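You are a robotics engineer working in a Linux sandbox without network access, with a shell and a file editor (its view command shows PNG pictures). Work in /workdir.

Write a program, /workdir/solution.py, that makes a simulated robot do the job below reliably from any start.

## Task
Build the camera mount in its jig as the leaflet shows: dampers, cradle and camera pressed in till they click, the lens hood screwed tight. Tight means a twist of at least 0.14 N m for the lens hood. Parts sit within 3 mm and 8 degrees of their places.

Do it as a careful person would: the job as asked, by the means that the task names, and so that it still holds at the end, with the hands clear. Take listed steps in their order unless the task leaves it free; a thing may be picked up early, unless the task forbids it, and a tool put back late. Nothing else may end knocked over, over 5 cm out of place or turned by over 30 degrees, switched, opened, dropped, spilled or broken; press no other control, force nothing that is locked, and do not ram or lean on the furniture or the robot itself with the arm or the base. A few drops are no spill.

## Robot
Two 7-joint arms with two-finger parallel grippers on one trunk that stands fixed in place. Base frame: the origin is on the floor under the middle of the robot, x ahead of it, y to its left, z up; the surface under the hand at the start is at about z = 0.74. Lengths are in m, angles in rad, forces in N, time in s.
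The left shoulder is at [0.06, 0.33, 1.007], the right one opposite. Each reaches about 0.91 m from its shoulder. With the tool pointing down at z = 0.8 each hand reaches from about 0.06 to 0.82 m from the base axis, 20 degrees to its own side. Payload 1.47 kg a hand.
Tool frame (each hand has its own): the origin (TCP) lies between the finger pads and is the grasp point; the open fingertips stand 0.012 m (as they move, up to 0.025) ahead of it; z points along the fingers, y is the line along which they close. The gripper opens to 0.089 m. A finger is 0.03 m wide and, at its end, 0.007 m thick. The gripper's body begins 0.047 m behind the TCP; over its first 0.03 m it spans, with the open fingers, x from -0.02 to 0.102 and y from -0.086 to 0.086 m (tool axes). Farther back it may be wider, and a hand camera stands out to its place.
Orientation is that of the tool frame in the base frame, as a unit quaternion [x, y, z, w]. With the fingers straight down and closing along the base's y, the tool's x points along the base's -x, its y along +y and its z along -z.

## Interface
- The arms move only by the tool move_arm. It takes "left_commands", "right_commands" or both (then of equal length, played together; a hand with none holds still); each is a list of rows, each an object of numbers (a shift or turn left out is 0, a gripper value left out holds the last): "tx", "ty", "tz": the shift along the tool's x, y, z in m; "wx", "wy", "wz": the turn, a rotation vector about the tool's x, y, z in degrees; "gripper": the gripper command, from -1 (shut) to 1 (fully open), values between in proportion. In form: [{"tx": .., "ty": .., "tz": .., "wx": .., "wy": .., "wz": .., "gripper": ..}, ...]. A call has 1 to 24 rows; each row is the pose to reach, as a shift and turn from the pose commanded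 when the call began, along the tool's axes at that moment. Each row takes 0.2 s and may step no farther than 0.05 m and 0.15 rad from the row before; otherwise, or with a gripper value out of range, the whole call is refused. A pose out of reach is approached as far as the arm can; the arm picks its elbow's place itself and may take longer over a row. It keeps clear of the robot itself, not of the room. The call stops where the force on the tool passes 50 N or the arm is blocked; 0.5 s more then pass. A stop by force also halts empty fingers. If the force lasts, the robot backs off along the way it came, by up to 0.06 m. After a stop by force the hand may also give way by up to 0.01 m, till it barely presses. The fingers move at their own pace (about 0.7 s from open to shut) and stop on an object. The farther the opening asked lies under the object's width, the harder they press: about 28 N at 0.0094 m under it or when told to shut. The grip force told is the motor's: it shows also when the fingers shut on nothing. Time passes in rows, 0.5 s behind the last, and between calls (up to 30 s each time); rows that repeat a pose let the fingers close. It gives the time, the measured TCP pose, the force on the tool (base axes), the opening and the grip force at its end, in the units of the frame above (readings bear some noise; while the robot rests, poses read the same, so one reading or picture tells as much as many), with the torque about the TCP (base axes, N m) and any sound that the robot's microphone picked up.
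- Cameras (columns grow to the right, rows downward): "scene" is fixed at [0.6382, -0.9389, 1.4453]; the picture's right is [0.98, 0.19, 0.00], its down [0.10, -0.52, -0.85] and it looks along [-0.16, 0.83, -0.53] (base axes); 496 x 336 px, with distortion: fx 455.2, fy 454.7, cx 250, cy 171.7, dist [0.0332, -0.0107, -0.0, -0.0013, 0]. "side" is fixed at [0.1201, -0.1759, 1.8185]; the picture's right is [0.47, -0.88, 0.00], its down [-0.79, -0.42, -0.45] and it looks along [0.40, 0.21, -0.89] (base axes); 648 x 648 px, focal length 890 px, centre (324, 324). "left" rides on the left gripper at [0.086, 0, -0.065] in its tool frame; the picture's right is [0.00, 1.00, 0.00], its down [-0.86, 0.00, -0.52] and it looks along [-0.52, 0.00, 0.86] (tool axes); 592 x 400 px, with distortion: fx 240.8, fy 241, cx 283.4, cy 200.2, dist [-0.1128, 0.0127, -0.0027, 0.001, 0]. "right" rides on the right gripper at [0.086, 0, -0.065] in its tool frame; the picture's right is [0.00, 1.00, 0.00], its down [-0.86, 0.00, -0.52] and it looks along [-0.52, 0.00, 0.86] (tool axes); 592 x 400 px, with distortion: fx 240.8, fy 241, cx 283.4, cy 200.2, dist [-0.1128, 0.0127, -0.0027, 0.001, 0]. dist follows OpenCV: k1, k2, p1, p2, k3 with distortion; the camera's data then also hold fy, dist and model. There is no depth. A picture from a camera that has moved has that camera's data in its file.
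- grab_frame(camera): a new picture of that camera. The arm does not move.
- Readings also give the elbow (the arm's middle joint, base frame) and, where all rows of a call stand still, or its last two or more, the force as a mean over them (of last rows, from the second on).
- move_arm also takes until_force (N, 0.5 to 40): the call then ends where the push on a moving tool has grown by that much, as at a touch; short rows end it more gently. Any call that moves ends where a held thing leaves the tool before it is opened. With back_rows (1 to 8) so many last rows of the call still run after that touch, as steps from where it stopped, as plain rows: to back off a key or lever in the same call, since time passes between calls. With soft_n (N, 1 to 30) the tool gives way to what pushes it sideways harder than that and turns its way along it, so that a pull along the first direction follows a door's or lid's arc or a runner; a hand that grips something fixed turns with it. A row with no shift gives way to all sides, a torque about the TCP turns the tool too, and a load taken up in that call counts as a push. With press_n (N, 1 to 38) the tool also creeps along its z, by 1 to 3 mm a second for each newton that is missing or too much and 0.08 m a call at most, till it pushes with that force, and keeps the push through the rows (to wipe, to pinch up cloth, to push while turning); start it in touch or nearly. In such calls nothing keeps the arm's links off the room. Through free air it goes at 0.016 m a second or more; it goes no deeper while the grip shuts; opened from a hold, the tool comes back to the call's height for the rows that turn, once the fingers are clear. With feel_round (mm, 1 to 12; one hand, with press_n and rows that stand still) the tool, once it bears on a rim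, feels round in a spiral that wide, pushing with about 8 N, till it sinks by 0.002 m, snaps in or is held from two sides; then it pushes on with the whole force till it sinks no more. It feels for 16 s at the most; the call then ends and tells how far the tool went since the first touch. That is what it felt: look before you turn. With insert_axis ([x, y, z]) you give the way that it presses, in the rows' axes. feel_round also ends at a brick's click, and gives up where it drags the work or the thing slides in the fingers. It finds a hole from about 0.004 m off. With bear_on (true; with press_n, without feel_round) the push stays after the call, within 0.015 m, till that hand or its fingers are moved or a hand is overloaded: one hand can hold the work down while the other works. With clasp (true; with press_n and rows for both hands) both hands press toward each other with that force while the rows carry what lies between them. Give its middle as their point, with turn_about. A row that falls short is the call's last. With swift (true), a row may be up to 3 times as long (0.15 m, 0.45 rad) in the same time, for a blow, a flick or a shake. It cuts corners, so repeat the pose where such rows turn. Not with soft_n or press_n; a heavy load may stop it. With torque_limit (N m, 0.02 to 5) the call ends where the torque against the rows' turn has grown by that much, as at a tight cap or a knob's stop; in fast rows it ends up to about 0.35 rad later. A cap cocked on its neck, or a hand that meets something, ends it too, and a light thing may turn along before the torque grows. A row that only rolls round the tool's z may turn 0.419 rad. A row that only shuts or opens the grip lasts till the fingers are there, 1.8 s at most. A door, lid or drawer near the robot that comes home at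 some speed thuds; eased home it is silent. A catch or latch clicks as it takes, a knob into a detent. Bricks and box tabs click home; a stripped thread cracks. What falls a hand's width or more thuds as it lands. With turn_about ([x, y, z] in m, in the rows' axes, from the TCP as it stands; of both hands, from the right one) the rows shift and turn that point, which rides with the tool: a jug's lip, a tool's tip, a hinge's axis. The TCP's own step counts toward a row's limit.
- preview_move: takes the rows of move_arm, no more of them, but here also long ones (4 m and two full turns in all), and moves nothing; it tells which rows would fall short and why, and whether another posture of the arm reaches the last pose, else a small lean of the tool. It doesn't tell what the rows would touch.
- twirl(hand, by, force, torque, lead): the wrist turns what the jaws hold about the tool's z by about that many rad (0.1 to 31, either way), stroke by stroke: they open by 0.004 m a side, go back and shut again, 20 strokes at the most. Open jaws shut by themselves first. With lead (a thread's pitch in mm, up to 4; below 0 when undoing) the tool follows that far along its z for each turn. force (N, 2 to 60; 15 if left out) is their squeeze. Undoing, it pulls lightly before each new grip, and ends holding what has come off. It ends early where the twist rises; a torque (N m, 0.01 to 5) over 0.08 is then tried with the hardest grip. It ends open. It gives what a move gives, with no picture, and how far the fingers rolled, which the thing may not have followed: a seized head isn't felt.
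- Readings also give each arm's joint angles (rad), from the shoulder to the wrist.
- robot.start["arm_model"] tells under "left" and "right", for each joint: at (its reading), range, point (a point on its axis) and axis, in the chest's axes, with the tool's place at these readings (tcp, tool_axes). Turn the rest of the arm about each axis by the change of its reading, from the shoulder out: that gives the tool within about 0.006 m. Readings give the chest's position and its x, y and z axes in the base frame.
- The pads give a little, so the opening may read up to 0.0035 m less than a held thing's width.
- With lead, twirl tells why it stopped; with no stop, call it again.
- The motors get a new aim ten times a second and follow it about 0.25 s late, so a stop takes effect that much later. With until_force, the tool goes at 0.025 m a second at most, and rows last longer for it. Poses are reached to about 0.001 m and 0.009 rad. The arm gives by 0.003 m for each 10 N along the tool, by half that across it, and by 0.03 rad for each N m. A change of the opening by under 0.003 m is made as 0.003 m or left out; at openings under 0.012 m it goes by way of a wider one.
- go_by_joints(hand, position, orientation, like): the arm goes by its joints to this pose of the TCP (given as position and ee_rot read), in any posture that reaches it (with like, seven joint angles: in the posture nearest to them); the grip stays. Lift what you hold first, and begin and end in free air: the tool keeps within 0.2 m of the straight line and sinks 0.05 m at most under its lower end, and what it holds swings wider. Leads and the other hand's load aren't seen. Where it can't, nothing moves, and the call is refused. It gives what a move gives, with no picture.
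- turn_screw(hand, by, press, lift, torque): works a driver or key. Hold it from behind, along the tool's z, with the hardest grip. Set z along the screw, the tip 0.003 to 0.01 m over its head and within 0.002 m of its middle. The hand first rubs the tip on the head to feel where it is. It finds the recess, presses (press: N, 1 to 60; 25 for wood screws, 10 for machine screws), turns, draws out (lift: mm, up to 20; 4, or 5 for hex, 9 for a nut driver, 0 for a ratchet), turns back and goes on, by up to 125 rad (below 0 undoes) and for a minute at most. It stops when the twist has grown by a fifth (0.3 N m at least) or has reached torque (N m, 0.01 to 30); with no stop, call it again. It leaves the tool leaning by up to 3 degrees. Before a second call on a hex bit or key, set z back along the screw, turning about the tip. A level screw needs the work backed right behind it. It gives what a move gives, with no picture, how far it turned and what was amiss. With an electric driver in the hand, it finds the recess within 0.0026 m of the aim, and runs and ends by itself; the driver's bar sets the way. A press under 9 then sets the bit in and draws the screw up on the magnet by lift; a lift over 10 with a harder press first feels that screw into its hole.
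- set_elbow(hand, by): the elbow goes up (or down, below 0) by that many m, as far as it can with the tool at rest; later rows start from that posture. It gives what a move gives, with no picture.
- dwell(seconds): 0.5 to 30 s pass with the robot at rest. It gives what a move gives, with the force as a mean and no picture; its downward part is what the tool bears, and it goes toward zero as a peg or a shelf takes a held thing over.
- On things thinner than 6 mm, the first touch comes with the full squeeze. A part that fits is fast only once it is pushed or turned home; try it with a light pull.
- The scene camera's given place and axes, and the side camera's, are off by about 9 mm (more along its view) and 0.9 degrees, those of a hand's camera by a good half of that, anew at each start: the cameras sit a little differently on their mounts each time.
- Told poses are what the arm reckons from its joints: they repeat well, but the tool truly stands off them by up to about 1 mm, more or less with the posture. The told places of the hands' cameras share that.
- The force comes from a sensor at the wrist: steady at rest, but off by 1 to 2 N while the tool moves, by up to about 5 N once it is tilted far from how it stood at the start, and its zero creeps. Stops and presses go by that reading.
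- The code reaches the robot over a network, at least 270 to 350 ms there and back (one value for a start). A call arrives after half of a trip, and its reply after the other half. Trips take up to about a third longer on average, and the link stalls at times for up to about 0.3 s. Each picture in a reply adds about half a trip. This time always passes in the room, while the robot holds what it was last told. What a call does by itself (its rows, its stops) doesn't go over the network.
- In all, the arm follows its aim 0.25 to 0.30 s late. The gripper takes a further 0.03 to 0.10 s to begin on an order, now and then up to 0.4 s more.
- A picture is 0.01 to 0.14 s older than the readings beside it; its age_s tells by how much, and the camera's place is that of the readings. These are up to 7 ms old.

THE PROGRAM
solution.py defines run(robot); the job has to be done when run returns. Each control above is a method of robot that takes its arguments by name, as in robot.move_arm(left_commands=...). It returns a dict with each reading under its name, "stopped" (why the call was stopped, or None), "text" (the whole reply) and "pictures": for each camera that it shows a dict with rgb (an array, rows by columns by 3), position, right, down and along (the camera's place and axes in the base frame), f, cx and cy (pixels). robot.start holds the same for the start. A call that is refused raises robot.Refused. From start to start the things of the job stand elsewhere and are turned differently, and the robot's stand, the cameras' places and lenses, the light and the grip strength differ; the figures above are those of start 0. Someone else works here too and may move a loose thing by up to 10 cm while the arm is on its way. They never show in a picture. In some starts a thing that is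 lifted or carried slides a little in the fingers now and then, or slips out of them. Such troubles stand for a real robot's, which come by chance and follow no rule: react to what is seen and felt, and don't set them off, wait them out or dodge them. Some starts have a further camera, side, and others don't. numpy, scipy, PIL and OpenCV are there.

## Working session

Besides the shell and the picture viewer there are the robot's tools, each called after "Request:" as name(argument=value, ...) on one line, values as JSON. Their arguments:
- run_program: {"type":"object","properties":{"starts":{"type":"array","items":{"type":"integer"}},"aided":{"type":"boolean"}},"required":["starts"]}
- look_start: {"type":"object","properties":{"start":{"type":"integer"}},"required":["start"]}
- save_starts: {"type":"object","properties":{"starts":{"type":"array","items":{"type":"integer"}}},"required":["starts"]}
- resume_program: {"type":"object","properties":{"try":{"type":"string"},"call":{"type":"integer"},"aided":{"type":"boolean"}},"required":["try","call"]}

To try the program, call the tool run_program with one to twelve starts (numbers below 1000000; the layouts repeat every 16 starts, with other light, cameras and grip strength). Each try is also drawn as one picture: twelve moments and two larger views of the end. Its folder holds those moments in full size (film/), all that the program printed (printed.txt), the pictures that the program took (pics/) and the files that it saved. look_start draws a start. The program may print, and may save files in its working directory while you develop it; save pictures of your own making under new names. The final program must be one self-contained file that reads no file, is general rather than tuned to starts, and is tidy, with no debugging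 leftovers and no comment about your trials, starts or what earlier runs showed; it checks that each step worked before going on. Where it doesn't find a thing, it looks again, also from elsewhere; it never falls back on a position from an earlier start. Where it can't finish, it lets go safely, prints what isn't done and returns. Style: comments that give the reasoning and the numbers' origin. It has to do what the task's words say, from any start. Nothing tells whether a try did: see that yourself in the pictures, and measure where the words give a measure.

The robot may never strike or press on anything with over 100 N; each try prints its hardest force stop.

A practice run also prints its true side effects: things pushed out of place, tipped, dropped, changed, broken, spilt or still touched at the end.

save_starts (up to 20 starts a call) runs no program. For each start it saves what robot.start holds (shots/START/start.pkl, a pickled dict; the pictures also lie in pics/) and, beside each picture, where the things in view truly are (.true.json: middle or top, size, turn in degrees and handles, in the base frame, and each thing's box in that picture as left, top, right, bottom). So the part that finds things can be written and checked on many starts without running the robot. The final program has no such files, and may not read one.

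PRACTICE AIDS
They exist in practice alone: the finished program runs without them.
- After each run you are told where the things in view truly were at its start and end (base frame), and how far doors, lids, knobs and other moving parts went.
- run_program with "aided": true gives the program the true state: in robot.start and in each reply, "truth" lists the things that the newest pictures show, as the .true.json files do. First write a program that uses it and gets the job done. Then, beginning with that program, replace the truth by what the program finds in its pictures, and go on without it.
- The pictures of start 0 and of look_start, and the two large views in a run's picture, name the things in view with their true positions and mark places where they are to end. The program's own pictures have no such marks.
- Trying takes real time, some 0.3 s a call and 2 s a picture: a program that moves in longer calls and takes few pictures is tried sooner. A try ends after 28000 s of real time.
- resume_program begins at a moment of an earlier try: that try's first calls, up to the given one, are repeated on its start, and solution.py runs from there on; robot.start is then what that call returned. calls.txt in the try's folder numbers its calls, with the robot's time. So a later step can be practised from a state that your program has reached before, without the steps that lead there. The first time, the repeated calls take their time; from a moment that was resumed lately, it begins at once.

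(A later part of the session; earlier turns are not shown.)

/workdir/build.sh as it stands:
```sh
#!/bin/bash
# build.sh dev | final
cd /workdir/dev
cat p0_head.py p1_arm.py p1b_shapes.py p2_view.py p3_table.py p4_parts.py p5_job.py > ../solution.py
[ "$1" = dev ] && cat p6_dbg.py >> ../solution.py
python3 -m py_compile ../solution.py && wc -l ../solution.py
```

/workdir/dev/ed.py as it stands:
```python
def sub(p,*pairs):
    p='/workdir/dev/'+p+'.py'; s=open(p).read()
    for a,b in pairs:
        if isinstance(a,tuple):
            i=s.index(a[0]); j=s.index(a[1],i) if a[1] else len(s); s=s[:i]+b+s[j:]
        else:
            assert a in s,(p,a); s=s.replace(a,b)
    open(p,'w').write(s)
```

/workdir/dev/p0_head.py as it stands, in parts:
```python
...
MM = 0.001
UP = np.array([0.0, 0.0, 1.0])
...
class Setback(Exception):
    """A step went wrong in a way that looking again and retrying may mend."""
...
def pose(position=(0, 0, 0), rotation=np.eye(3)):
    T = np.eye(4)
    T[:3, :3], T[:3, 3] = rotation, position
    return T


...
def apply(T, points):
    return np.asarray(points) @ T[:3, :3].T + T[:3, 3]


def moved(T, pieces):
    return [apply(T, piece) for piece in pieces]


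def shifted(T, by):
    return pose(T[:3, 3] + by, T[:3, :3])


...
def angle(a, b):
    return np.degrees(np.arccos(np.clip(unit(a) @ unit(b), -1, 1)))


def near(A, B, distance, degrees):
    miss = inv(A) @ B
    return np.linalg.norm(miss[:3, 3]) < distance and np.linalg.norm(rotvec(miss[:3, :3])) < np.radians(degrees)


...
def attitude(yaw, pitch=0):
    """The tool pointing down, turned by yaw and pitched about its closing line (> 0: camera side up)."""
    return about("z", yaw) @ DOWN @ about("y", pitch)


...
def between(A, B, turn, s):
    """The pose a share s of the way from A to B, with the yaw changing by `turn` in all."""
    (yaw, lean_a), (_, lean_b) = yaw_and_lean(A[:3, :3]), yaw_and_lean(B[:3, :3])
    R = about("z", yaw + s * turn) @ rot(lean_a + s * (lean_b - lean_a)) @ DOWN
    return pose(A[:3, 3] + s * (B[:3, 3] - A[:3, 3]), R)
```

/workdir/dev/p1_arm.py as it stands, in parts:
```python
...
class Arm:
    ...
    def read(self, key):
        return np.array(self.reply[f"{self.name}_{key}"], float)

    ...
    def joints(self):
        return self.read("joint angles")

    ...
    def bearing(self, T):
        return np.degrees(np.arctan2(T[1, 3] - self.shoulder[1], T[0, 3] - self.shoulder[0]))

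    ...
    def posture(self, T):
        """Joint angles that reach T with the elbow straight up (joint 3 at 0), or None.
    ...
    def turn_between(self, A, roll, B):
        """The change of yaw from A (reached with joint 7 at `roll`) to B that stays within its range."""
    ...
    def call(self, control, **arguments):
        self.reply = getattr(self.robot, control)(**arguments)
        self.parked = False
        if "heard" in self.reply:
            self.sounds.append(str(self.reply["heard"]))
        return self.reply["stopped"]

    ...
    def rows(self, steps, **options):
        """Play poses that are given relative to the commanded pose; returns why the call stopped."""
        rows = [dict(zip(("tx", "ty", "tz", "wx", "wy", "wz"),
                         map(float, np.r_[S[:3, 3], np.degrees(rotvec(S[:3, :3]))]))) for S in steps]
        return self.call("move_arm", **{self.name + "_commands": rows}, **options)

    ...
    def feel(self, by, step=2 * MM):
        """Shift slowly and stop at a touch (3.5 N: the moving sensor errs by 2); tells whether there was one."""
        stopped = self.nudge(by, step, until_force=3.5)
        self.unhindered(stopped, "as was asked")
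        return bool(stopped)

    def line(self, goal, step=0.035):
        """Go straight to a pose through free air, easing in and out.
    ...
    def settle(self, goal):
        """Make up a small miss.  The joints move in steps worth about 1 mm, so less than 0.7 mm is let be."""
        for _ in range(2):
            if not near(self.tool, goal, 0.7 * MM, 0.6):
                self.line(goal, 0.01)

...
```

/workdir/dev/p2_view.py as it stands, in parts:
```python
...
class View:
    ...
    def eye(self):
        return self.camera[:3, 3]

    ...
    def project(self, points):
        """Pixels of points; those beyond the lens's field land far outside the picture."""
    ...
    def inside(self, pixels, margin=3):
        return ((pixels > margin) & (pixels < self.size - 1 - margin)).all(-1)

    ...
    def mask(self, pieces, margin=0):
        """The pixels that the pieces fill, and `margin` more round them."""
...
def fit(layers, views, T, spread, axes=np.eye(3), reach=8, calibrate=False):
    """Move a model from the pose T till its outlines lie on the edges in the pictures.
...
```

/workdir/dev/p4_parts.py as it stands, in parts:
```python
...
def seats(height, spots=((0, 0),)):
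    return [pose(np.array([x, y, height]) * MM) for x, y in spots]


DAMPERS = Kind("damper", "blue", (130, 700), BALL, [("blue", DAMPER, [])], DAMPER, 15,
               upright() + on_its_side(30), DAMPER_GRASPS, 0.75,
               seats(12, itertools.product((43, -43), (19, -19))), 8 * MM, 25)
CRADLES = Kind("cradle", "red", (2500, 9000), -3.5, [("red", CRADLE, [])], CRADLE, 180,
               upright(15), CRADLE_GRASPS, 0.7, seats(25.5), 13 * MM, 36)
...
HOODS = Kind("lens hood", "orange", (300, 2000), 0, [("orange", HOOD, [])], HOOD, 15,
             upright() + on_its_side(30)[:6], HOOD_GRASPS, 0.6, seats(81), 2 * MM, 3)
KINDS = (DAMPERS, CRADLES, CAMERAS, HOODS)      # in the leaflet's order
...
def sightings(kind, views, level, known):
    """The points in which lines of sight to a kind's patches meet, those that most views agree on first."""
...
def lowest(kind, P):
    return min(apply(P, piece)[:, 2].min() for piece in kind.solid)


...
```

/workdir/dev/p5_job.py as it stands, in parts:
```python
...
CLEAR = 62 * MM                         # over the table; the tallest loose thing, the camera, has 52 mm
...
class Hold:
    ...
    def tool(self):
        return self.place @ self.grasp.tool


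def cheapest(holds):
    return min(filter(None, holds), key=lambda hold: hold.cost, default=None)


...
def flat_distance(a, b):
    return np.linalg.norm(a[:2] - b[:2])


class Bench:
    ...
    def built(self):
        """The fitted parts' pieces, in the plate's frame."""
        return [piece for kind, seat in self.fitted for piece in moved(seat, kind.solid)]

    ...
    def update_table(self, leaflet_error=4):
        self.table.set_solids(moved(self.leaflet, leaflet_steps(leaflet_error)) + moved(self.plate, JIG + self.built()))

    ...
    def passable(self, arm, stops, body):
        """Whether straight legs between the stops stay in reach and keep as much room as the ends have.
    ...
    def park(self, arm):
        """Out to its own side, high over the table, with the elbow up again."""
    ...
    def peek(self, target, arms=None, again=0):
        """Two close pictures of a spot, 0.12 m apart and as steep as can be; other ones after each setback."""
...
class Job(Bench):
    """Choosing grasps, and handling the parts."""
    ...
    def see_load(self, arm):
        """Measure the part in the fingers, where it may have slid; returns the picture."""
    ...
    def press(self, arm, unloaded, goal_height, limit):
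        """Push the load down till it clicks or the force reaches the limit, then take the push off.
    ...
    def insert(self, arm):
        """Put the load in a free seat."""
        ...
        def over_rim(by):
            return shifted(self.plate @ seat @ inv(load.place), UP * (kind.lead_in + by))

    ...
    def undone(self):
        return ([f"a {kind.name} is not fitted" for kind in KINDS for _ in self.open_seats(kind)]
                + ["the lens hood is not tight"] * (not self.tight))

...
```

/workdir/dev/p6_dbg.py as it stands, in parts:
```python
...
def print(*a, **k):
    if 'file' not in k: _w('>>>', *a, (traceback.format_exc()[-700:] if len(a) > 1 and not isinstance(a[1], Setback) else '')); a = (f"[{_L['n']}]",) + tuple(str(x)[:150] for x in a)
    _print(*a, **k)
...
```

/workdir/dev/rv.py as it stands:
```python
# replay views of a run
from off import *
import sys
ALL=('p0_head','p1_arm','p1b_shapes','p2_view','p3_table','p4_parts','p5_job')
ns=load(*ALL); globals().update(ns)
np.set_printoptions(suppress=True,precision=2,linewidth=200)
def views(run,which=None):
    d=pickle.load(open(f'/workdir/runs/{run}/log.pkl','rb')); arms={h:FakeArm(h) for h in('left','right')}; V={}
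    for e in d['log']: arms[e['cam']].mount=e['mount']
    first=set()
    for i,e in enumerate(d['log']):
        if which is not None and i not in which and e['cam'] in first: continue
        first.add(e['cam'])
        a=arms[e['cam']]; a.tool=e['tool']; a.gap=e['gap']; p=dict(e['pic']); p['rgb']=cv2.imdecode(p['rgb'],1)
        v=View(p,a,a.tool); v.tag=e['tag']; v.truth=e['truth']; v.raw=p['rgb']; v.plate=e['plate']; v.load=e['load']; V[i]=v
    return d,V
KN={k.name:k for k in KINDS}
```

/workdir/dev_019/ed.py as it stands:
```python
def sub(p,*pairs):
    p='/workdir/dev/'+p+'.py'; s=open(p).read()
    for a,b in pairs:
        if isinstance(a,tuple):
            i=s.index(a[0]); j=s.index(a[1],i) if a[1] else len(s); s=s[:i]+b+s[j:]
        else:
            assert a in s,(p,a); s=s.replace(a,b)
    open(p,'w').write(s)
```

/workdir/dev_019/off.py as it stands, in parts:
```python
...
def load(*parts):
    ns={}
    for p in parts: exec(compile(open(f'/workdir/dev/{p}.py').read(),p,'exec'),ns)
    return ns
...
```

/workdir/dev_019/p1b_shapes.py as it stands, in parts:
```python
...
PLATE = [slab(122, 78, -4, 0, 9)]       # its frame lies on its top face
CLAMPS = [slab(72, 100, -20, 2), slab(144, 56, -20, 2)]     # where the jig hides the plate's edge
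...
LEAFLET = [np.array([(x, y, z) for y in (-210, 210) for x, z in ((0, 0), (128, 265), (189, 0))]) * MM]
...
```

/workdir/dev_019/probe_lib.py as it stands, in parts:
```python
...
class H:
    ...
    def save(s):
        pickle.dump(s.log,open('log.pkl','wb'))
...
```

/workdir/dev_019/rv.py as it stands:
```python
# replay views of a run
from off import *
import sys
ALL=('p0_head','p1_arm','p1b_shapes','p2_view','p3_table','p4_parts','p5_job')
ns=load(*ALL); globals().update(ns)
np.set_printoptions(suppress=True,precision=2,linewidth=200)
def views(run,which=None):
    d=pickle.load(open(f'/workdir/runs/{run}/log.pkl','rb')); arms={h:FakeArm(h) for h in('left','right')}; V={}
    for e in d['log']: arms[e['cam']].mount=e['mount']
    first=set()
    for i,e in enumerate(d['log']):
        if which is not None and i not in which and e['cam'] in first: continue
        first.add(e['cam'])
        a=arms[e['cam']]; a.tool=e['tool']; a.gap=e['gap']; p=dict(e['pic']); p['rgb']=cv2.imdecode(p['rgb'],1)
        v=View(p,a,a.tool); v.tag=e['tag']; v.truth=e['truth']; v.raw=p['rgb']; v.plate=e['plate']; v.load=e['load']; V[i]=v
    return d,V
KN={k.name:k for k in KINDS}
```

```bash
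cd /workdir; cp -r dev dev_020 2>/dev/null; cd dev; python3 - <<'E'
from ed import sub
sub('p1_arm',
 ('''        self.sounds = []
''','''        self.clicked = self.popped = False      # whether a part was heard to click in, or to pop out
'''),
 ('''        if "heard" in self.reply:
            self.sounds.append(str(self.reply["heard"]))
''','''        self.clicked |= "snap" in str(self.reply.get("heard"))
        self.popped |= "pop" in str(self.reply.get("heard"))
'''),
 ('''    def look(self):
''','''    def lift_elbow(self):
        """The arm picks its elbow's place itself, and lets it sink bit by bit as the hand rolls to and fro."""
        if abs(self.joints[2]) > 1.1:
            self.call("set_elbow", hand=self.name, by=0.2)

    def look(self):
'''))
sub('p4_parts',
 (('def measure(kind',None),'''def on_table(kind, spot, R, level):
    return pose(np.r_[spot[:2], level - lowest(kind, pose(rotation=R))], R)


def measure(kind, views, point, level):
    """The pose of the part whose patch lies at `point`, or None if it has not the part's shape.

    It is taken to lie flat on the table unless a freer fit, which has more ways to err, is clearly better.
    """
    def best_fit(guesses, spread):
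        best = None, 0
        for guess in guesses:
            if best[1] < 0.95:
                tried = fit(kind.layers, views, guess, spread, reach=14 if kind is CRADLES else 8)
                best = max(best, tried, key=lambda result: result[1])
        return best

    guesses = [pose(point - R[:, 2] * kind.patch * MM, R) for R in kind.rests]
    P, share = best_fit([on_table(kind, guess[:3, 3], guess[:3, :3], level) for guess in guesses],
                        (6, 6, 0.5, 0.01, 0.01, 15))
    if share < 0.85:
        free, free_share = best_fit(guesses, (6, 6, 5, 6, 6, 15))
        if free_share > share + 0.15 or share < kind.sure:
            P, share = free, free_share
    return P if share >= kind.sure else None
'''))
sub('p5_job',
 ('''        self.leaflet = self.plate = None
        self.calibrated = False
''','''        self.leaflet = self.plate = None
        self.jig = None                 # the plate's pose at the calibration
'''),
 (('    def passable(self','    def park(self'),'''    def passable(self, arm, stops, room):
        """Whether straight legs between the stops stay in reach and keep as much room as their ends have."""
        roll = arm.joints[6]
        for A, B in zip(stops, stops[1:]):
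            if np.allclose(A, B):
                continue
            q, turn, needed = arm.posture(B), arm.turn_between(A, roll, B), min(room(A), room(B))
            n = 4 * int(1 + max(np.linalg.norm(B[:3, 3] - A[:3, 3]) / 0.06, abs(turn) / 30))
            path = [between(A, B, turn, i / n) for i in range(1, n)]
            if q is None or any(room(T) < needed for T in path) or any(arm.posture(T) is None for T in path[3::4]):
                return False
            roll = q[6]
        return True

    def travel(self, arm, goal):
        """Up, over and down to a pose; higher or nearer to the robot where the straight way isn't free."""
        body = self.body(arm)

        def room(T):
            return min(self.table.room(apply(T, body)), 9)

        def raised(T, height, back=0.0):
            rise = max(0, self.table.level + height - apply(T, body)[:, 2].min())
            return shifted(T, [-np.clip(T[0, 3] - 0.42, 0, back), 0, rise])

        def above(T):                   # nothing overhangs, so straight up is always free
            options = [shifted(raised(T, CLEAR), UP * rise) for rise in np.arange(0, 0.08, 0.01)]
            options.sort(key=lambda T: -room(T))
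            return next((T for T in options if arm.posture(T) is not None), raised(T, CLEAR))

        start = arm.tool
        first, last = above(start), above(goal)
        for needed, height, back in itertools.product((9, 2), (CLEAR, 0.09, 0.13, 0.18, 0.3), (0, 0.05, 0.12, 0.25)):
            stops = [first, raised(first, height, back), raised(last, height, back), last]
            if min(room(stops[1]), room(stops[2])) >= needed and self.passable(arm, stops, room):
                break
        else:
            raise Setback(f"the {arm.name} hand has no free way")
        for previous, stop in zip([start] + stops, stops + [goal]):
            if not np.allclose(previous, stop, atol=0.3 * MM):
                arm.line(stop)
            if stop is stops[2]:
                arm.lift_elbow()

'''),
 ('self.calibrated, self.measured_by = True, arm','self.jig, self.measured_by = self.plate, arm'),
 ('if not self.calibrated:','if self.jig is None:'),
 (('    def remeasure(self','''

# ---------------------------------------------------------------- the job'''),'''    def landmarks(self):
        """The layers by which the assembly is measured: the dampers that are in, later the cradle.

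        Unlike the dark parts, they can't be taken for a shadow.
        """
        lead = DAMPERS if self.open_seats(CRADLES) else CRADLES
        return [(lead.colour, moved(seat, lead.solid), self.built(KINDS[2:]))
                for kind, seat in self.fitted if kind is lead]

    def remeasure(self, views):
        """Fit the plate's pose anew, within the 1 mm of play that it has in the jig and the arms' own errors."""
        outline = [("dark", PLATE, CLAMPS + self.built())] if self.open_seats(CRADLES) else []
        plate, share = fit(self.landmarks() + outline, views, self.plate, (1.5, 1.5, 0.5, 0.01, 0.01, 1), reach=5)
        if share < 0.7 or not near(plate, self.jig, 4 * MM, 2):
            return False
        self.plate = plate
        self.update_table()
        return True

    def drift(self, view):
        """How far off its measured place the assembly shows in one picture: the arm's error varies with its posture."""
        if self.landmarks():
            plate, share = fit(self.landmarks(), [view], self.plate, (0.5, 0.5, 0.01, 0.01, 0.01, 0.01), reach=4)
            if share > 0.7 and near(plate, self.plate, 1.5 * MM, 1):
                return (plate - self.plate)[:3, 3]
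        return np.zeros(3)

    def in_seat(self, kind, seat, views):
        """Whether a part is within 5 mm and 10 degrees of its seat; from there a hood centres itself when turned."""
        S = self.plate @ seat
        P, share = fit(kind.layers, views, S, (2, 2, 2, 3, 3, 3), reach=6)
        return share > 0.6 * kind.sure and angle(P[:3, 2], UP) < 10 and np.linalg.norm((P - S)[:3, 3]) < 5 * MM

    def inspect(self, arm):
        """Measure the assembly anew, and see that a part which may be loose is in its seat.

        That is a hood which has had no turn yet.  What clicked is fast unless it was heard to
        pop out, and must not be pulled at: the plate would come out of the jig with it.
        """
        popped = any(each.popped for each in self.arms.values())
        doubted = [(kind, seat) for kind, seat in self.fitted
                   if kind is self.fitted[-1][0] and (popped or kind is HOODS and not self.screwed)]
        target = self.plate[:3, 3] + UP * max([seat[2, 3] / 2 for _, seat in self.fitted], default=0)
        measured, self.measured_by = False, arm
        for again in range(3):
            views = self.peek(target, [arm], again)
            if not views:
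                return
            measured = measured or self.remeasure(views)
            doubted = [(kind, seat) for kind, seat in doubted if not self.in_seat(kind, seat, views)]
            if measured and not doubted:
                break
        for kind, seat in doubted:
            self.fitted = [part for part in self.fitted if part[1] is not seat]
            self.leads[kind].insert(0, apply(self.plate, seat[:3, 3]))
            self.screwed, self.tight = 0, False
        self.update_table()
        if doubted:
            raise Setback(f"the {doubted[0][0].name} is not in its seat")
'''),
 ('''    def built(self):
        """The fitted parts' pieces, in the plate's frame."""
        return [piece for kind, seat in self.fitted for piece in moved(seat, kind.solid)]
''','''    def built(self, kinds=KINDS):
        """The fitted parts' pieces, in the plate's frame."""
        return [piece for kind, seat in self.fitted if kind in kinds for piece in moved(seat, kind.solid)]

    def open_seats(self, kind):
        return [seat for seat in kind.seats if not any(seat is taken for _, taken in self.fitted)]
'''),
 ('''    # -- planning

    def open_seats(self, kind):
        return [seat for seat in kind.seats if not any(seat is taken for _, taken in self.fitted)]

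''','''    # -- planning

'''),
 ('''        for spot in sorted(spots, key=lambda spot: flat_distance(spot, np.array([0.5, 0])))[:60:3]:
            holds = [self.hold(arm, kind, grasp, pose(np.r_[spot, self.table.level - lowest(kind, pose(rotation=R))], R))
''','''        spots.sort(key=lambda spot: flat_distance(spot, np.array([0.5, 0])))
        for spot in spots[self.setbacks % 4 * 10:][:60:3]:                                 # others after a setback
            holds = [self.hold(arm, kind, grasp, on_table(kind, spot, R, self.table.level))
'''),
 ('''        Returns whether it clicked and how far over its goal it stood.  In its lead-in a part
        stops 1 to 3 mm short; if it bears 7 N more than 5 mm short, it is on the rim.  The
        arm gives like a spring (1.3 N/mm) and slides outward as it does, so each step leans
        0.3 toward the shoulder, and it yields 0.25 mm to each newton felt from the side.
        """
        start, heard, sent = arm.tool[:3, 3], len(arm.sounds), np.zeros(3)
''','''        Returns how far over its goal it stood.  In its lead-in a part stops 1 to 3 mm short;
        if it bears 7 N more than 5 mm short, it is on the rim.  The arm gives like a spring
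        (1.3 N/mm) and slides outward as it does, so each step leans 0.3 toward the shoulder,
        and it yields 0.25 mm to each newton felt from the side.
        """
        start, sent = arm.tool[:3, 3], np.zeros(3)
'''),
 ('''            clicked = any("snap" in sound for sound in arm.sounds[heard:])
            if clicked or push[2]''','''            if arm.clicked or push[2]'''),
 ('        return clicked, short\n','        return short\n'),
 (('''        self.travel(arm, over_rim(0.03))
''','''        else:
            raise Setback(f"the {kind.name} did not click")'''),'''        self.travel(arm, over_rim(0.03))
        arm.clicked = False
        for _ in range(3):
            self.see_load(arm)
            arm.line(over_rim(0.005), 0.012)
            drift = self.drift(self.see_load(arm))
            arm.settle(shifted(over_rim(0.005), drift))
            unloaded = arm.force
            arm.feel(-UP * (kind.lead_in + 0.007), 1.3 * MM)
            if self.press(arm, unloaded, height, kind.push) > 5 * MM and not arm.clicked:
                arm.rows([np.eye(4)] * 3, press_n=10, feel_round=3.5, insert_axis=(arm.tool[:3, :3].T @ -UP).tolist())
                self.press(arm, unloaded, height, kind.push)
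            if arm.clicked or kind is HOODS:
                break
            arm.line(shifted(arm.tool, UP * 0.03), 0.012)
'''),
 ('''        hood = self.plate @ HOODS.seats[0]
        hold = cheapest(self.hold(arm, HOODS, HOODS.grasps[0], hood) for arm in self.arms.values())
''','''        seat = HOODS.seats[0]
        hold = cheapest(self.hold(arm, HOODS, HOODS.grasps[0], self.plate @ seat) for arm in self.arms.values())
'''),
 ('''        axis = hold.tool[:3, 3]
        for _ in range(12):
            arm.line(pose(np.r_[axis[:2], arm.tool[2, 3]], attitude(180 + arm.bearing(hood) + 75)))
''','''        for _ in range(12):
            arm.line(pose(np.r_[self.plate[:2, 3], arm.tool[2, 3]], attitude(180 + arm.bearing(self.plate) + 75)))
'''),
 ('''        self.tight = True
        self.inspect(arm)
''','''        self.tight = True
        if arm.popped:
            self.inspect(arm)
'''),
 ('''        return ([f"a {kind.name} is not fitted" for kind in KINDS for _ in self.open_seats(kind)]
''','''        return ([f"{len(self.open_seats(kind))} x {kind.name} not fitted" for kind in KINDS if self.open_seats(kind)]
'''),
 ('''    job, well = Job(robot), True
    for _ in range(70):                 # a smooth job takes nine steps
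        if well and not job.undone():
            break
        well''','''    job, well = Job(robot), True
    for step in itertools.count():
        if well and not job.undone() or step > 24 + 6 * len(job.fitted):        # a smooth job takes nine steps
            break
        well'''),
)
sub('p6_dbg',("arm.load.kind.name, r[0], round(r[1]*1e3,1)","arm.load.kind.name, arm.clicked, round(r*1e3,1)"),
 ("if who != 'measure':","if who != 'best_fit':"))
E
cd ..; ./build.sh dev; cat dev/off.py | head -40; ls dev
```

```text
1607 ../solution.py
# offline helpers: load the parts of the solution as one namespace
import pickle,glob,numpy as np
def load(*parts):
    ns={}
    for p in parts: exec(compile(open(f'/workdir/dev/{p}.py').read(),p,'exec'),ns)
    return ns
class FakeRobot:
    def __init__(s,n=0): s.start=pickle.load(open(f'/workdir/shots/{n}/start.pkl','rb'))
import cv2
_a=np.radians(31.13); NOM=np.array([[0,-np.cos(_a),-np.sin(_a),0.0862],[1,0,0,0],[0,-np.sin(_a),np.cos(_a),-0.0651],[0,0,0,1]])
class FakeArm:
    def __init__(s,name): s.name=name; s.mount=NOM.copy(); s.table_colour=None
def logs(pat='/workdir/runs/01[123]_start*/log.pkl'):
    return sorted(glob.glob(pat),key=lambda f:int(f.split('start')[1].split('/')[0]))
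def read(f,View):
    d=pickle.load(open(f,'rb')); arms={h:FakeArm(h) for h in('left','right')}; V=[]
    for e in d['log']:
        a=arms[e['cam']]; a.tool=e['tool']; a.gap=e['gap']; p=dict(e['pic']); p['rgb']=cv2.imdecode(p['rgb'],1)
        v=View(p,a,a.tool); v.tag=e['tag']; v.truth=e['truth']; v.raw=p['rgb']; V.append(v)
    return d['things'],arms,V
def save(img,path='/tmp/a.png'): cv2.imwrite(path,np.clip(img,0,255).astype(np.uint8)[...,::-1] if img.ndim==3 else np.clip(img,0,255).astype(np.uint8))
def tile(ims,cols):
    h=max(i.shape[0] for i in ims);w=max(i.shape[1] for i in ims);rows=(len(ims)+cols-1)//cols
    M=np.zeros((rows*h,cols*w,3),np.uint8)
    for k,i in enumerate(ims):
        i=np.clip(i,0,255).astype(np.uint8)
        if i.ndim==2:i=np.dstack([i]*3)
        M[k//cols*h:k//cols*h+i.shape[0],k%cols*w:k%cols*w+i.shape[1]]=i
    return M
class Plot:
    def __init__(s,xl,yl,title='',n=560,grid=(.2,.2)):
        s.xl,s.yl,s.n=xl,yl,n; s.im=np.full((n,n,3),255,np.uint8)
        for x in np.arange(np.ceil(xl[0]/grid[0])*grid[0],xl[1],grid[0]):
            u=int(s.uv(x,0)[0]); s.im[:,u.__index__()%n]=225; cv2.putText(s.im,f'{x:.2g}' if abs(x)>1e-9 else '0',(u,n-3),0,.3,(0,0,0))
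        for y in np.arange(np.ceil(yl[0]/grid[1])*grid[1],yl[1],grid[1]):
            v=int(s.uv(0,y)[1]); s.im[v%n]=225; cv2.putText(s.im,f'{y:.2g}' if abs(y)>1e-9 else '0',(0,v),0,.3,(0,0,0))
        cv2.putText(s.im,title,(40,14),0,.45,(0,0,0))
    def uv(s,x,y): return (np.asarray(x)-s.xl[0])/(s.xl[1]-s.xl[0])*s.n,(s.yl[1]-np.asarray(y))/(s.yl[1]-s.yl[0])*s.n
    def pts(s,x,y,c):
        u,v=s.uv(x,y); ok=(u>=0)&(u<s.n)&(v>=0)&(v<s.n); c=np.asarray(c)
cal.pkl
cal2.pkl
cal3.pkl
collect1.py
e1.py
e2.py
e3.py
ed.py
inhand.py
moves.py
off.py
p0_head.py
p1_arm.py
p1b_shapes.py
p2_view.py
p3_table.py
p4_parts.py
p5_job.py
p6_dbg.py
probe2.py
probe3.py
probe_lib.py
rv.py
t1.py
t2.py
t3.py
t4.py
t5.py
t6.py
t7.py
t8.py
t9.py
vl.py
```

```bash
cd /workdir/dev; cat > t10.py <<'E'
# re-measure all FOUND events offline
from rv import *
import re,time
TN={"damper": "rubber damper", "cradle": "camera cradle", "camera": "mapping camera", "lens hood": "lens hood"}
res={}
for run in sys.argv[1:]:
    txt=open(f'/workdir/runs/{run}/trace.txt').read().split('\n'); last=None; ev=[]
    for l in txt:
        m=re.search(r' view (\d+) ',l)
        if m: last=int(m.group(1))
        m=re.search(r'FOUND (.*?) at \[(.*?)\] tilt (\S+)',l)
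        if m: ev.append((m.group(1),np.array(m.group(2).split(),float)*1e-3,last,float(m.group(3))))
    ev=ev[:9]
    d,V=views(run,[i for e in ev for i in (e[2]-1,e[2])])
    for name,p,i,tilt in ev:
        k=KN[name]; vs=[V[i-1],V[i]]
        pts=sorted(sightings(k,vs,d['level'],moved(d['leaflet'],LEAFLET)),key=lambda q:np.linalg.norm(q[:2]-p[:2]))
        pt=pts[0] if pts and np.linalg.norm(pts[0][:2]-p[:2])<.03 else p+UP*k.patch*MM
        t0=time.time(); P=measure(k,vs,pt,d['level']); dt=time.time()-t0
        T=[t for t in V[i].truth if t['name']==TN[name]]
        if P is None or not T: print(run,name,i,'NONE',P is None); continue
        t=min(T,key=lambda t:np.linalg.norm(np.array(t['centre'])-P[:3,3])); e=(P[:3,3]-t['centre'])*1e3; et=angle(P[:3,2],UP)-t['tilt']
        res.setdefault(name,[]).append(np.r_[e,et,dt])
        if np.abs(e).max()>2.2 or abs(et)>3 or t['tilt'] not in(0,90): print(run,name,i,e,round(et,1),t['tilt'],'old tilt',tilt)
for n,r in res.items(): r=np.array(r); print(n,len(r),r.mean(0),r.std(0))
E
python3 t10.py $(cd ../runs; ls -d 020_start*)
```

```text
020_start14 cradle 85 [-0.28 -0.15  0.63] 0.5 32 old tilt 32.5
020_start19 cradle 53 [-0.37 -0.89  2.32] 0.2 0 old tilt 0.0
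020_start27 damper 70 [-0.52  1.07  1.36] -0.2 9 old tilt 0.0
020_start27 damper 74 [ 0.53 -0.29  1.8 ] -0.7 9 old tilt 0.0
020_start27 damper 76 [-0.13  0.96  1.21] -0.6 9 old tilt 0.0
020_start27 damper 78 [0.45 0.08 1.59] 0.9 9 old tilt 9.9
020_start7 cradle 53 [0.43 0.64 1.43] -0.2 9 old tilt 8.8
020_start7 cradle 63 [-0.21  1.23  1.09] -0.4 11 old tilt 10.6
damper 59 [ 0.09 -0.09  1.34  0.03  0.3 ] [0.47 0.61 0.46 0.27 0.46]
cradle 13 [-0.07 -0.07  0.79  0.1   0.54] [0.41 0.8  0.57 0.32 0.37]
camera 9 [0.11 0.19 1.03 0.   1.88] [0.7  0.58 0.46 0.   0.76]
lens hood 11 [-0.18 -0.24  1.07  0.21  0.49] [0.41 0.81 0.44 0.65 0.12]
```

Request:
run_program(starts=[9,2,14,27,4,0,201,203,205,206,208,213], aided=true)

```text
start 9: the program ran to its end; ended at 797 s after 380 calls; force stops 0; side effects: none; picture: runs/021_start9/film.png
truly, at the start (base frame, m): rubber damper middle [0.604, -0.071, 0.76], turned -150.0 degrees; rubber damper middle [0.471, 0.097, 0.76], turned -6.0 degrees; rubber damper middle [0.686, 0.087, 0.76], turned -129.0 degrees; rubber damper middle [0.672, 0.13, 0.76], turned 136.0 degrees; camera cradle middle [0.443, -0.103, 0.747], turned 88.0 degrees; mapping camera middle [0.645, -0.247, 0.766], turned 151.0 degrees; lens hood middle [0.664, -0.098, 0.749], turned -68.0 degrees; cradle rest middle [0.55, -0.15, 0.747], turned -90.0 degrees; hanger plate middle [0.58, 0.04, 0.764], turned -90.0 degrees
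truly, at the end (base frame, m): rubber damper middle [0.598, -0.003, 0.778], turned -147.0 degrees; rubber damper middle [0.6, 0.083, 0.778], turned 22.0 degrees; rubber damper middle [0.562, 0.083, 0.778], turned -160.0 degrees; rubber damper middle [0.56, -0.003, 0.778], turned 131.0 degrees; camera cradle middle [0.58, 0.04, 0.792], turned 89.0 degrees; mapping camera middle [0.58, 0.04, 0.814], turned -92.0 degrees; lens hood middle [0.58, 0.04, 0.844], turned -64.0 degrees
[245] Setback: the right arm was stopped (stopped in row 3 (right hand): the held thing left the tool; the commanded pose is now the measured one)
[380] The camera mount is built.
[380] sim 797 s, cpu 40 s, 94 views

start 2: the program ran to its end; ended at 696 s after 346 calls; force stops 0; side effects: none; picture: runs/021_start2/film.png
truly, at the start (base frame, m): rubber damper middle [0.716, 0.241, 0.76], turned 75.0 degrees; rubber damper middle [0.724, 0.305, 0.76], turned 10.0 degrees; rubber damper middle [0.457, 0.084, 0.76], turned -9.0 degrees; rubber damper middle [0.703, -0.071, 0.76], turned -146.0 degrees; camera cradle middle [0.617, -0.188, 0.76], turned -148.0 degrees; mapping camera middle [0.843, -0.16, 0.766], turned -70.0 degrees; lens hood middle [0.528, -0.048, 0.749], turned 111.0 degrees; damper holder middle [0.615, 0.245, 0.747], turned -90.0 degrees; cradle rest middle [0.6, -0.15, 0.747], turned -90.0 degrees; hanger plate middle [0.63, 0.04, 0.764], turned -90.0 degrees
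truly, at the end (base frame, m): rubber damper middle [0.65, 0.083, 0.778], turned 115.0 degrees; rubber damper middle [0.648, -0.003, 0.778], turned -31.0 degrees; rubber damper middle [0.612, 0.083, 0.778], turned -12.0 degrees; rubber damper middle [0.61, -0.003, 0.778], turned -152.0 degrees; camera cradle middle [0.63, 0.04, 0.792], turned -91.0 degrees; mapping camera middle [0.63, 0.04, 0.814], turned -91.0 degrees; lens hood middle [0.63, 0.04, 0.844], turned 115.0 degrees
[346] The camera mount is built.
[346] sim 696 s, cpu 35 s, 82 views

start 14: the program ran to its end; ended at 922 s after 421 calls; force stops 0; side effects: none; picture: runs/021_start14/film.png
truly, at the start (base frame, m): rubber damper middle [0.687, 0.363, 0.76], turned -121.0 degrees; rubber damper middle [0.511, 0.282, 0.76], turned 165.0 degrees; rubber damper middle [0.404, 0.205, 0.749], turned 179.0 degrees; rubber damper middle [0.567, 0.315, 0.76], turned -29.0 degrees; camera cradle middle [0.685, -0.226, 0.747], turned 3.0 degrees; mapping camera middle [0.688, 0.123, 0.766], turned -113.0 degrees; lens hood middle [0.631, -0.089, 0.749], turned -7.0 degrees; cradle rest middle [0.55, -0.15, 0.747], turned -90.0 degrees; damper holder middle [0.43, 0.127, 0.747], turned -87.0 degrees; hanger plate middle [0.58, 0.04, 0.764], turned -90.0 degrees
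truly, at the end (base frame, m): rubber damper middle [0.56, -0.003, 0.778], turned -133.0 degrees; rubber damper middle [0.562, 0.083, 0.778], turned 134.0 degrees; rubber damper middle [0.6, 0.083, 0.778], turned 89.0 degrees; rubber damper middle [0.598, -0.003, 0.778], turned -58.0 degrees; camera cradle middle [0.58, 0.04, 0.792], turned 89.0 degrees; mapping camera middle [0.58, 0.04, 0.814], turned 89.0 degrees; lens hood middle [0.58, 0.04, 0.844], turned -27.0 degrees
[82] Setback: the damper is not where it was
[421] The camera mount is built.
[421] sim 922 s, cpu 45 s, 98 views

start 27: the program ran to its end; ended at 840 s after 401 calls; force stops 0; side effects: none; picture: runs/021_start27/film.png
truly, at the start (base frame, m): rubber damper middle [0.389, 0.09, 0.76], turned 135.0 degrees; rubber damper middle [0.692, 0.105, 0.76], turned -175.0 degrees; rubber damper middle [0.492, -0.065, 0.749], turned 79.0 degrees; rubber damper middle [0.744, -0.143, 0.76], turned -12.0 degrees; camera cradle middle [0.393, -0.169, 0.747], turned -82.0 degrees; mapping camera middle [0.693, -0.025, 0.766], turned 176.0 degrees; lens hood middle [0.408, -0.038, 0.749], turned -47.0 degrees; damper holder middle [0.565, 0.145, 0.747], turned -90.0 degrees; hanger plate middle [0.58, -0.06, 0.764], turned -90.0 degrees; cradle rest middle [0.55, -0.25, 0.747], turned -90.0 degrees
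truly, at the end (base frame, m): rubber damper middle [0.598, -0.103, 0.778], turned 167.0 degrees; rubber damper middle [0.562, -0.017, 0.778], turned -161.0 degrees; rubber damper middle [0.6, -0.017, 0.778], turned -74.0 degrees; rubber damper middle [0.56, -0.103, 0.778], turned -43.0 degrees; camera cradle middle [0.58, -0.06, 0.792], turned -91.0 degrees; mapping camera middle [0.58, -0.06, 0.814], turned -91.0 degrees; lens hood middle [0.58, -0.06, 0.844], turned -55.0 degrees
[226] Setback: the cradle is not where it was
[236] Setback: no loose cradle was where it had been seen
[401] The camera mount is built.
[401] sim 840 s, cpu 41 s, 98 views

start 4: the program ran to its end; ended at 681 s after 341 calls; force stops 0; side effects: none; picture: runs/021_start4/film.png
truly, at the start (base frame, m): rubber damper middle [0.743, 0.3, 0.76], turned 115.0 degrees; rubber damper middle [0.44, 0.162, 0.76], turned 83.0 degrees; rubber damper middle [0.759, 0.397, 0.76], turned -15.0 degrees; rubber damper middle [0.524, 0.126, 0.76], turned -16.0 degrees; camera cradle middle [0.655, -0.262, 0.747], turned 99.0 degrees; mapping camera middle [0.801, -0.187, 0.766], turned 159.0 degrees; lens hood middle [0.728, 0.083, 0.749], turned 7.0 degrees; cradle rest middle [0.6, -0.1, 0.747], turned -90.0 degrees; hanger plate middle [0.63, 0.09, 0.764], turned -90.0 degrees
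truly, at the end (base frame, m): rubber damper middle [0.612, 0.133, 0.778], turned 92.0 degrees; rubber damper middle [0.65, 0.133, 0.778], turned 94.0 degrees; rubber damper middle [0.648, 0.047, 0.778], turned -24.0 degrees; rubber damper middle [0.61, 0.047, 0.778], turned -21.0 degrees; camera cradle middle [0.63, 0.09, 0.792], turned -91.0 degrees; mapping camera middle [0.63, 0.09, 0.814], turned -91.0 degrees; lens hood middle [0.63, 0.09, 0.844], turned 92.0 degrees
[341] The camera mount is built.
[341] sim 680 s, cpu 33 s, 78 views

start 0: the program ran to its end; ended at 639 s after 323 calls; force stops 0; side effects: none; picture: runs/021_start0/film.png
truly, at the start (base frame, m): rubber damper middle [0.655, 0.236, 0.76], turned 63.0 degrees; rubber damper middle [0.431, 0.067, 0.76], turned 152.0 degrees; rubber damper middle [0.742, 0.134, 0.76], turned 13.0 degrees; rubber damper middle [0.529, 0.206, 0.76], turned 10.0 degrees; camera cradle middle [0.561, -0.197, 0.747], turned -65.0 degrees; mapping camera middle [0.672, -0.07, 0.766], turned 32.0 degrees; lens hood middle [0.463, 0.139, 0.749], turned -135.0 degrees; damper holder middle [0.565, 0.295, 0.747], turned -90.0 degrees; hanger plate middle [0.58, 0.09, 0.764], turned -90.0 degrees; cradle rest middle [0.55, -0.1, 0.747], turned -90.0 degrees
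truly, at the end (base frame, m): rubber damper middle [0.6, 0.133, 0.778], turned 56.0 degrees; rubber damper middle [0.562, 0.133, 0.778], turned 171.0 degrees; rubber damper middle [0.598, 0.047, 0.778], turned 75.0 degrees; rubber damper middle [0.56, 0.047, 0.778], turned -4.0 degrees; camera cradle middle [0.58, 0.09, 0.792], turned 89.0 degrees; mapping camera middle [0.58, 0.09, 0.814], turned 89.0 degrees; lens hood middle [0.58, 0.09, 0.844], turned -98.0 degrees
[323] The camera mount is built.
[323] sim 638 s, cpu 32 s, 80 views

start 201: the program ran to its end; ended at 725 s after 351 calls; force stops 0; side effects: none; picture: runs/021_start201/film.png
truly, at the start (base frame, m): rubber damper middle [0.604, -0.071, 0.76], turned -150.0 degrees; rubber damper middle [0.471, 0.097, 0.76], turned -6.0 degrees; rubber damper middle [0.686, 0.087, 0.76], turned -129.0 degrees; rubber damper middle [0.672, 0.13, 0.76], turned 136.0 degrees; camera cradle middle [0.443, -0.103, 0.747], turned 88.0 degrees; mapping camera middle [0.645, -0.247, 0.766], turned 151.0 degrees; lens hood middle [0.664, -0.098, 0.749], turned -68.0 degrees; cradle rest middle [0.55, -0.15, 0.747], turned -90.0 degrees; hanger plate middle [0.58, 0.04, 0.764], turned -90.0 degrees; damper holder middle [0.565, 0.245, 0.747], turned -90.0 degrees
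truly, at the end (base frame, m): rubber damper middle [0.598, -0.003, 0.778], turned -154.0 degrees; rubber damper middle [0.56, -0.003, 0.778], turned 30.0 degrees; rubber damper middle [0.562, 0.083, 0.778], turned -168.0 degrees; rubber damper middle [0.6, 0.083, 0.778], turned 155.0 degrees; camera cradle middle [0.58, 0.04, 0.792], turned 89.0 degrees; mapping camera middle [0.58, 0.04, 0.814], turned -91.0 degrees; lens hood middle [0.58, 0.04, 0.844], turned -58.0 degrees
[234] Setback: the camera is not where it was
[351] The camera mount is built.
[351] sim 725 s, cpu 43 s, 89 views

start 203: the program ran to its end; ended at 761 s after 379 calls; force stops 0; side effects: none; picture: runs/021_start203/film.png
truly, at the start (base frame, m): rubber damper middle [0.389, 0.09, 0.76], turned 135.0 degrees; rubber damper middle [0.692, 0.105, 0.76], turned -175.0 degrees; rubber damper middle [0.492, -0.065, 0.749], turned 79.0 degrees; rubber damper middle [0.744, -0.143, 0.76], turned -12.0 degrees; camera cradle middle [0.393, -0.169, 0.747], turned -82.0 degrees; mapping camera middle [0.693, -0.025, 0.766], turned 176.0 degrees; lens hood middle [0.408, -0.038, 0.749], turned -47.0 degrees; cradle rest middle [0.55, -0.25, 0.747], turned -90.0 degrees; damper holder middle [0.565, 0.145, 0.747], turned -90.0 degrees; hanger plate middle [0.58, -0.06, 0.764], turned -90.0 degrees
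truly, at the end (base frame, m): rubber damper middle [0.598, -0.103, 0.778], turned 173.0 degrees; rubber damper middle [0.562, -0.017, 0.778], turned -148.0 degrees; rubber damper middle [0.6, -0.017, 0.778], turned -75.0 degrees; rubber damper middle [0.56, -0.103, 0.778], turned -39.0 degrees; camera cradle middle [0.58, -0.06, 0.792], turned -91.0 degrees; mapping camera middle [0.58, -0.06, 0.814], turned -91.0 degrees; lens hood middle [0.58, -0.06, 0.844], turned -61.0 degrees
[379] The camera mount is built.
[379] sim 761 s, cpu 33 s, 84 views

start 205: the program ran to its end; ended at 705 s after 344 calls; force stops 0; side effects: none; picture: runs/021_start205/film.png
truly, at the start (base frame, m): rubber damper middle [0.69, 0.198, 0.76], turned -4.0 degrees; rubber damper middle [0.737, 0.011, 0.76], turned 64.0 degrees; rubber damper middle [0.674, 0.358, 0.76], turned -33.0 degrees; rubber damper middle [0.756, 0.139, 0.76], turned -135.0 degrees; camera cradle middle [0.496, 0.088, 0.747], turned -172.0 degrees; mapping camera middle [0.752, -0.061, 0.766], turned -106.0 degrees; lens hood middle [0.519, -0.031, 0.749], turned -127.0 degrees; damper holder middle [0.615, 0.245, 0.747], turned -90.0 degrees
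truly, at the end (base frame, m): rubber damper middle [0.612, 0.083, 0.778], turned -4.0 degrees; rubber damper middle [0.648, -0.003, 0.778], turned 60.0 degrees; rubber damper middle [0.61, -0.003, 0.778], turned -38.0 degrees; rubber damper middle [0.65, 0.083, 0.778], turned -151.0 degrees; camera cradle middle [0.63, 0.04, 0.792], turned 89.0 degrees; mapping camera middle [0.63, 0.04, 0.814], turned -91.0 degrees; lens hood middle [0.63, 0.04, 0.844], turned -121.0 degrees
[214] Setback: no loose camera was where it had been seen
[344] The camera mount is built.
[344] sim 705 s, cpu 36 s, 84 views

start 206: the program ran to its end; ended at 856 s after 418 calls; force stops 0; side effects: none; picture: runs/021_start206/film.png
truly, at the start (base frame, m): rubber damper middle [0.687, 0.363, 0.76], turned -121.0 degrees; rubber damper middle [0.511, 0.282, 0.76], turned 165.0 degrees; rubber damper middle [0.404, 0.205, 0.749], turned 179.0 degrees; rubber damper middle [0.567, 0.315, 0.76], turned -29.0 degrees; camera cradle middle [0.685, -0.226, 0.747], turned 3.0 degrees; mapping camera middle [0.688, 0.123, 0.766], turned -113.0 degrees; lens hood middle [0.631, -0.089, 0.749], turned -7.0 degrees; damper holder middle [0.43, 0.127, 0.747], turned -87.0 degrees; cradle rest middle [0.55, -0.15, 0.747], turned -90.0 degrees; hanger plate middle [0.58, 0.04, 0.764], turned -90.0 degrees
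truly, at the end (base frame, m): rubber damper middle [0.56, -0.003, 0.778], turned -120.0 degrees; rubber damper middle [0.6, 0.083, 0.778], turned 169.0 degrees; rubber damper middle [0.598, -0.003, 0.778], turned 135.0 degrees; rubber damper middle [0.562, 0.083, 0.778], turned -64.0 degrees; camera cradle middle [0.58, 0.04, 0.792], turned 89.0 degrees; mapping camera middle [0.58, 0.04, 0.814], turned 89.0 degrees; lens hood middle [0.58, 0.04, 0.844], turned -37.0 degrees
[227] Setback: the right arm was stopped (stopped in row 3 (right hand): the held thing left the tool; the commanded pose is now the measured one)
[418] The camera mount is built.
[418] sim 856 s, cpu 40 s, 100 views

start 208: the program ran to its end; ended at 641 s after 320 calls; force stops 0; side effects: none; picture: runs/021_start208/film.png
truly, at the start (base frame, m): rubber damper middle [0.655, 0.236, 0.76], turned 63.0 degrees; rubber damper middle [0.431, 0.067, 0.76], turned 152.0 degrees; rubber damper middle [0.742, 0.134, 0.76], turned 13.0 degrees; rubber damper middle [0.529, 0.206, 0.76], turned 10.0 degrees; camera cradle middle [0.561, -0.197, 0.747], turned -65.0 degrees; mapping camera middle [0.672, -0.07, 0.766], turned 32.0 degrees; lens hood middle [0.463, 0.139, 0.749], turned -135.0 degrees; cradle rest middle [0.55, -0.1, 0.747], turned -90.0 degrees; damper holder middle [0.565, 0.295, 0.747], turned -90.0 degrees; hanger plate middle [0.58, 0.09, 0.764], turned -90.0 degrees; mount leaflet middle [0.874, 0.148, 0.873], turned -88.0 degrees
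truly, at the end (base frame, m): rubber damper middle [0.56, 0.047, 0.778], turned 45.0 degrees; rubber damper middle [0.562, 0.133, 0.778], turned -172.0 degrees; rubber damper middle [0.598, 0.047, 0.778], turned 68.0 degrees; rubber damper middle [0.6, 0.133, 0.778], turned 16.0 degrees; camera cradle middle [0.58, 0.09, 0.792], turned 89.0 degrees; mapping camera middle [0.58, 0.09, 0.814], turned 89.0 degrees; lens hood middle [0.58, 0.09, 0.844], turned -109.0 degrees
[320] The camera mount is built.
[320] sim 640 s, cpu 31 s, 78 views

start 213: the program ran to its end; ended at 776 s after 372 calls; force stops 0; side effects: none; picture: runs/021_start213/film.png
truly, at the start (base frame, m): rubber damper middle [0.734, -0.183, 0.76], turned 153.0 degrees; rubber damper middle [0.657, -0.18, 0.76], turned -96.0 degrees; rubber damper middle [0.707, 0.2, 0.76], turned 80.0 degrees; rubber damper middle [0.55, -0.184, 0.76], turned 9.0 degrees; camera cradle middle [0.497, 0.006, 0.747], turned 25.0 degrees; mapping camera middle [0.685, -0.252, 0.766], turned -40.0 degrees; lens hood middle [0.771, -0.003, 0.749], turned -31.0 degrees; damper holder middle [0.615, 0.145, 0.747], turned -90.0 degrees
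truly, at the end (base frame, m): rubber damper middle [0.648, -0.103, 0.778], turned 152.0 degrees; rubber damper middle [0.612, -0.017, 0.778], turned -78.0 degrees; rubber damper middle [0.61, -0.103, 0.778], turned 88.0 degrees; rubber damper middle [0.65, -0.017, 0.778], turned 6.0 degrees; camera cradle middle [0.63, -0.06, 0.792], turned 89.0 degrees; mapping camera middle [0.63, -0.06, 0.814], turned 89.0 degrees; lens hood middle [0.63, -0.06, 0.844], turned -98.0 degrees
[194] Setback: no loose cradle was where it had been seen
[372] The camera mount is built.
[372] sim 775 s, cpu 38 s, 92 views
```

View /workdir/runs/021_start9/film.png

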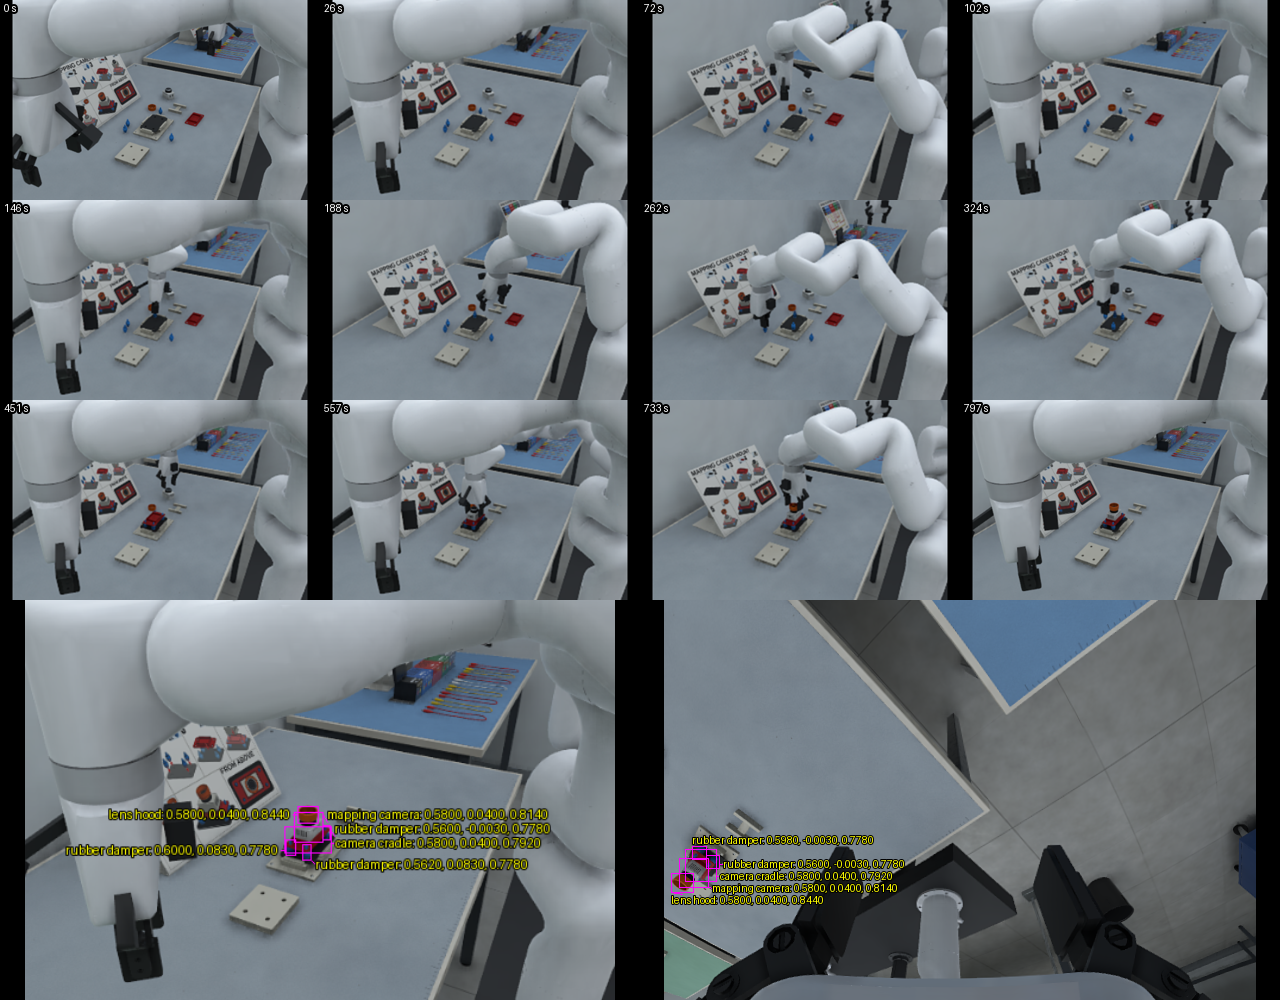

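```bash
cd /workdir/dev; python3 - <<'E'
from rv import *
d,V=views('021_start0',list(range(0,16)))
best=max((i for i in V if i<16),key=lambda i:V[i].mask(moved(d['leaflet'],LEAFLET)).sum())
v=V[best]; print(best)
# rectify the leaflet's front face
L=d['leaflet']; u,w=np.meshgrid(np.linspace(210,-210,1000),np.linspace(1,0,700))
ims=[]
for i in sorted((i for i in V if i<16),key=lambda i:-V[i].inside(V[i].project(apply(L,np.dstack([128*w,u,265*w])*MM))).mean()*1/np.linalg.norm(V[i].eye-L[:3,3]))[:1]:
    px=V[i].project(apply(L,np.dstack([128*w,u,265*w])*MM)).astype(np.float32)
    ims.append(cv2.remap(V[i].raw,px[...,0],px[...,1],cv2.INTER_CUBIC))
save(ims[0])
E
ls /workdir/runs/021_start9/film /workdir/start0/pics
```

```text
6
/workdir/runs/021_start9/film:
00_0s.png
01_26s.png
02_72s.png
03_102s.png
04_146s.png
05_188s.png
06_262s.png
07_324s.png
08_451s.png
09_557s.png
10_733s.png
11_797s.png

/workdir/start0/pics:
000_left.json
000_left.png
000_right.json
000_right.png
000_scene.json
000_scene.png
000_side.json
000_side.png
```

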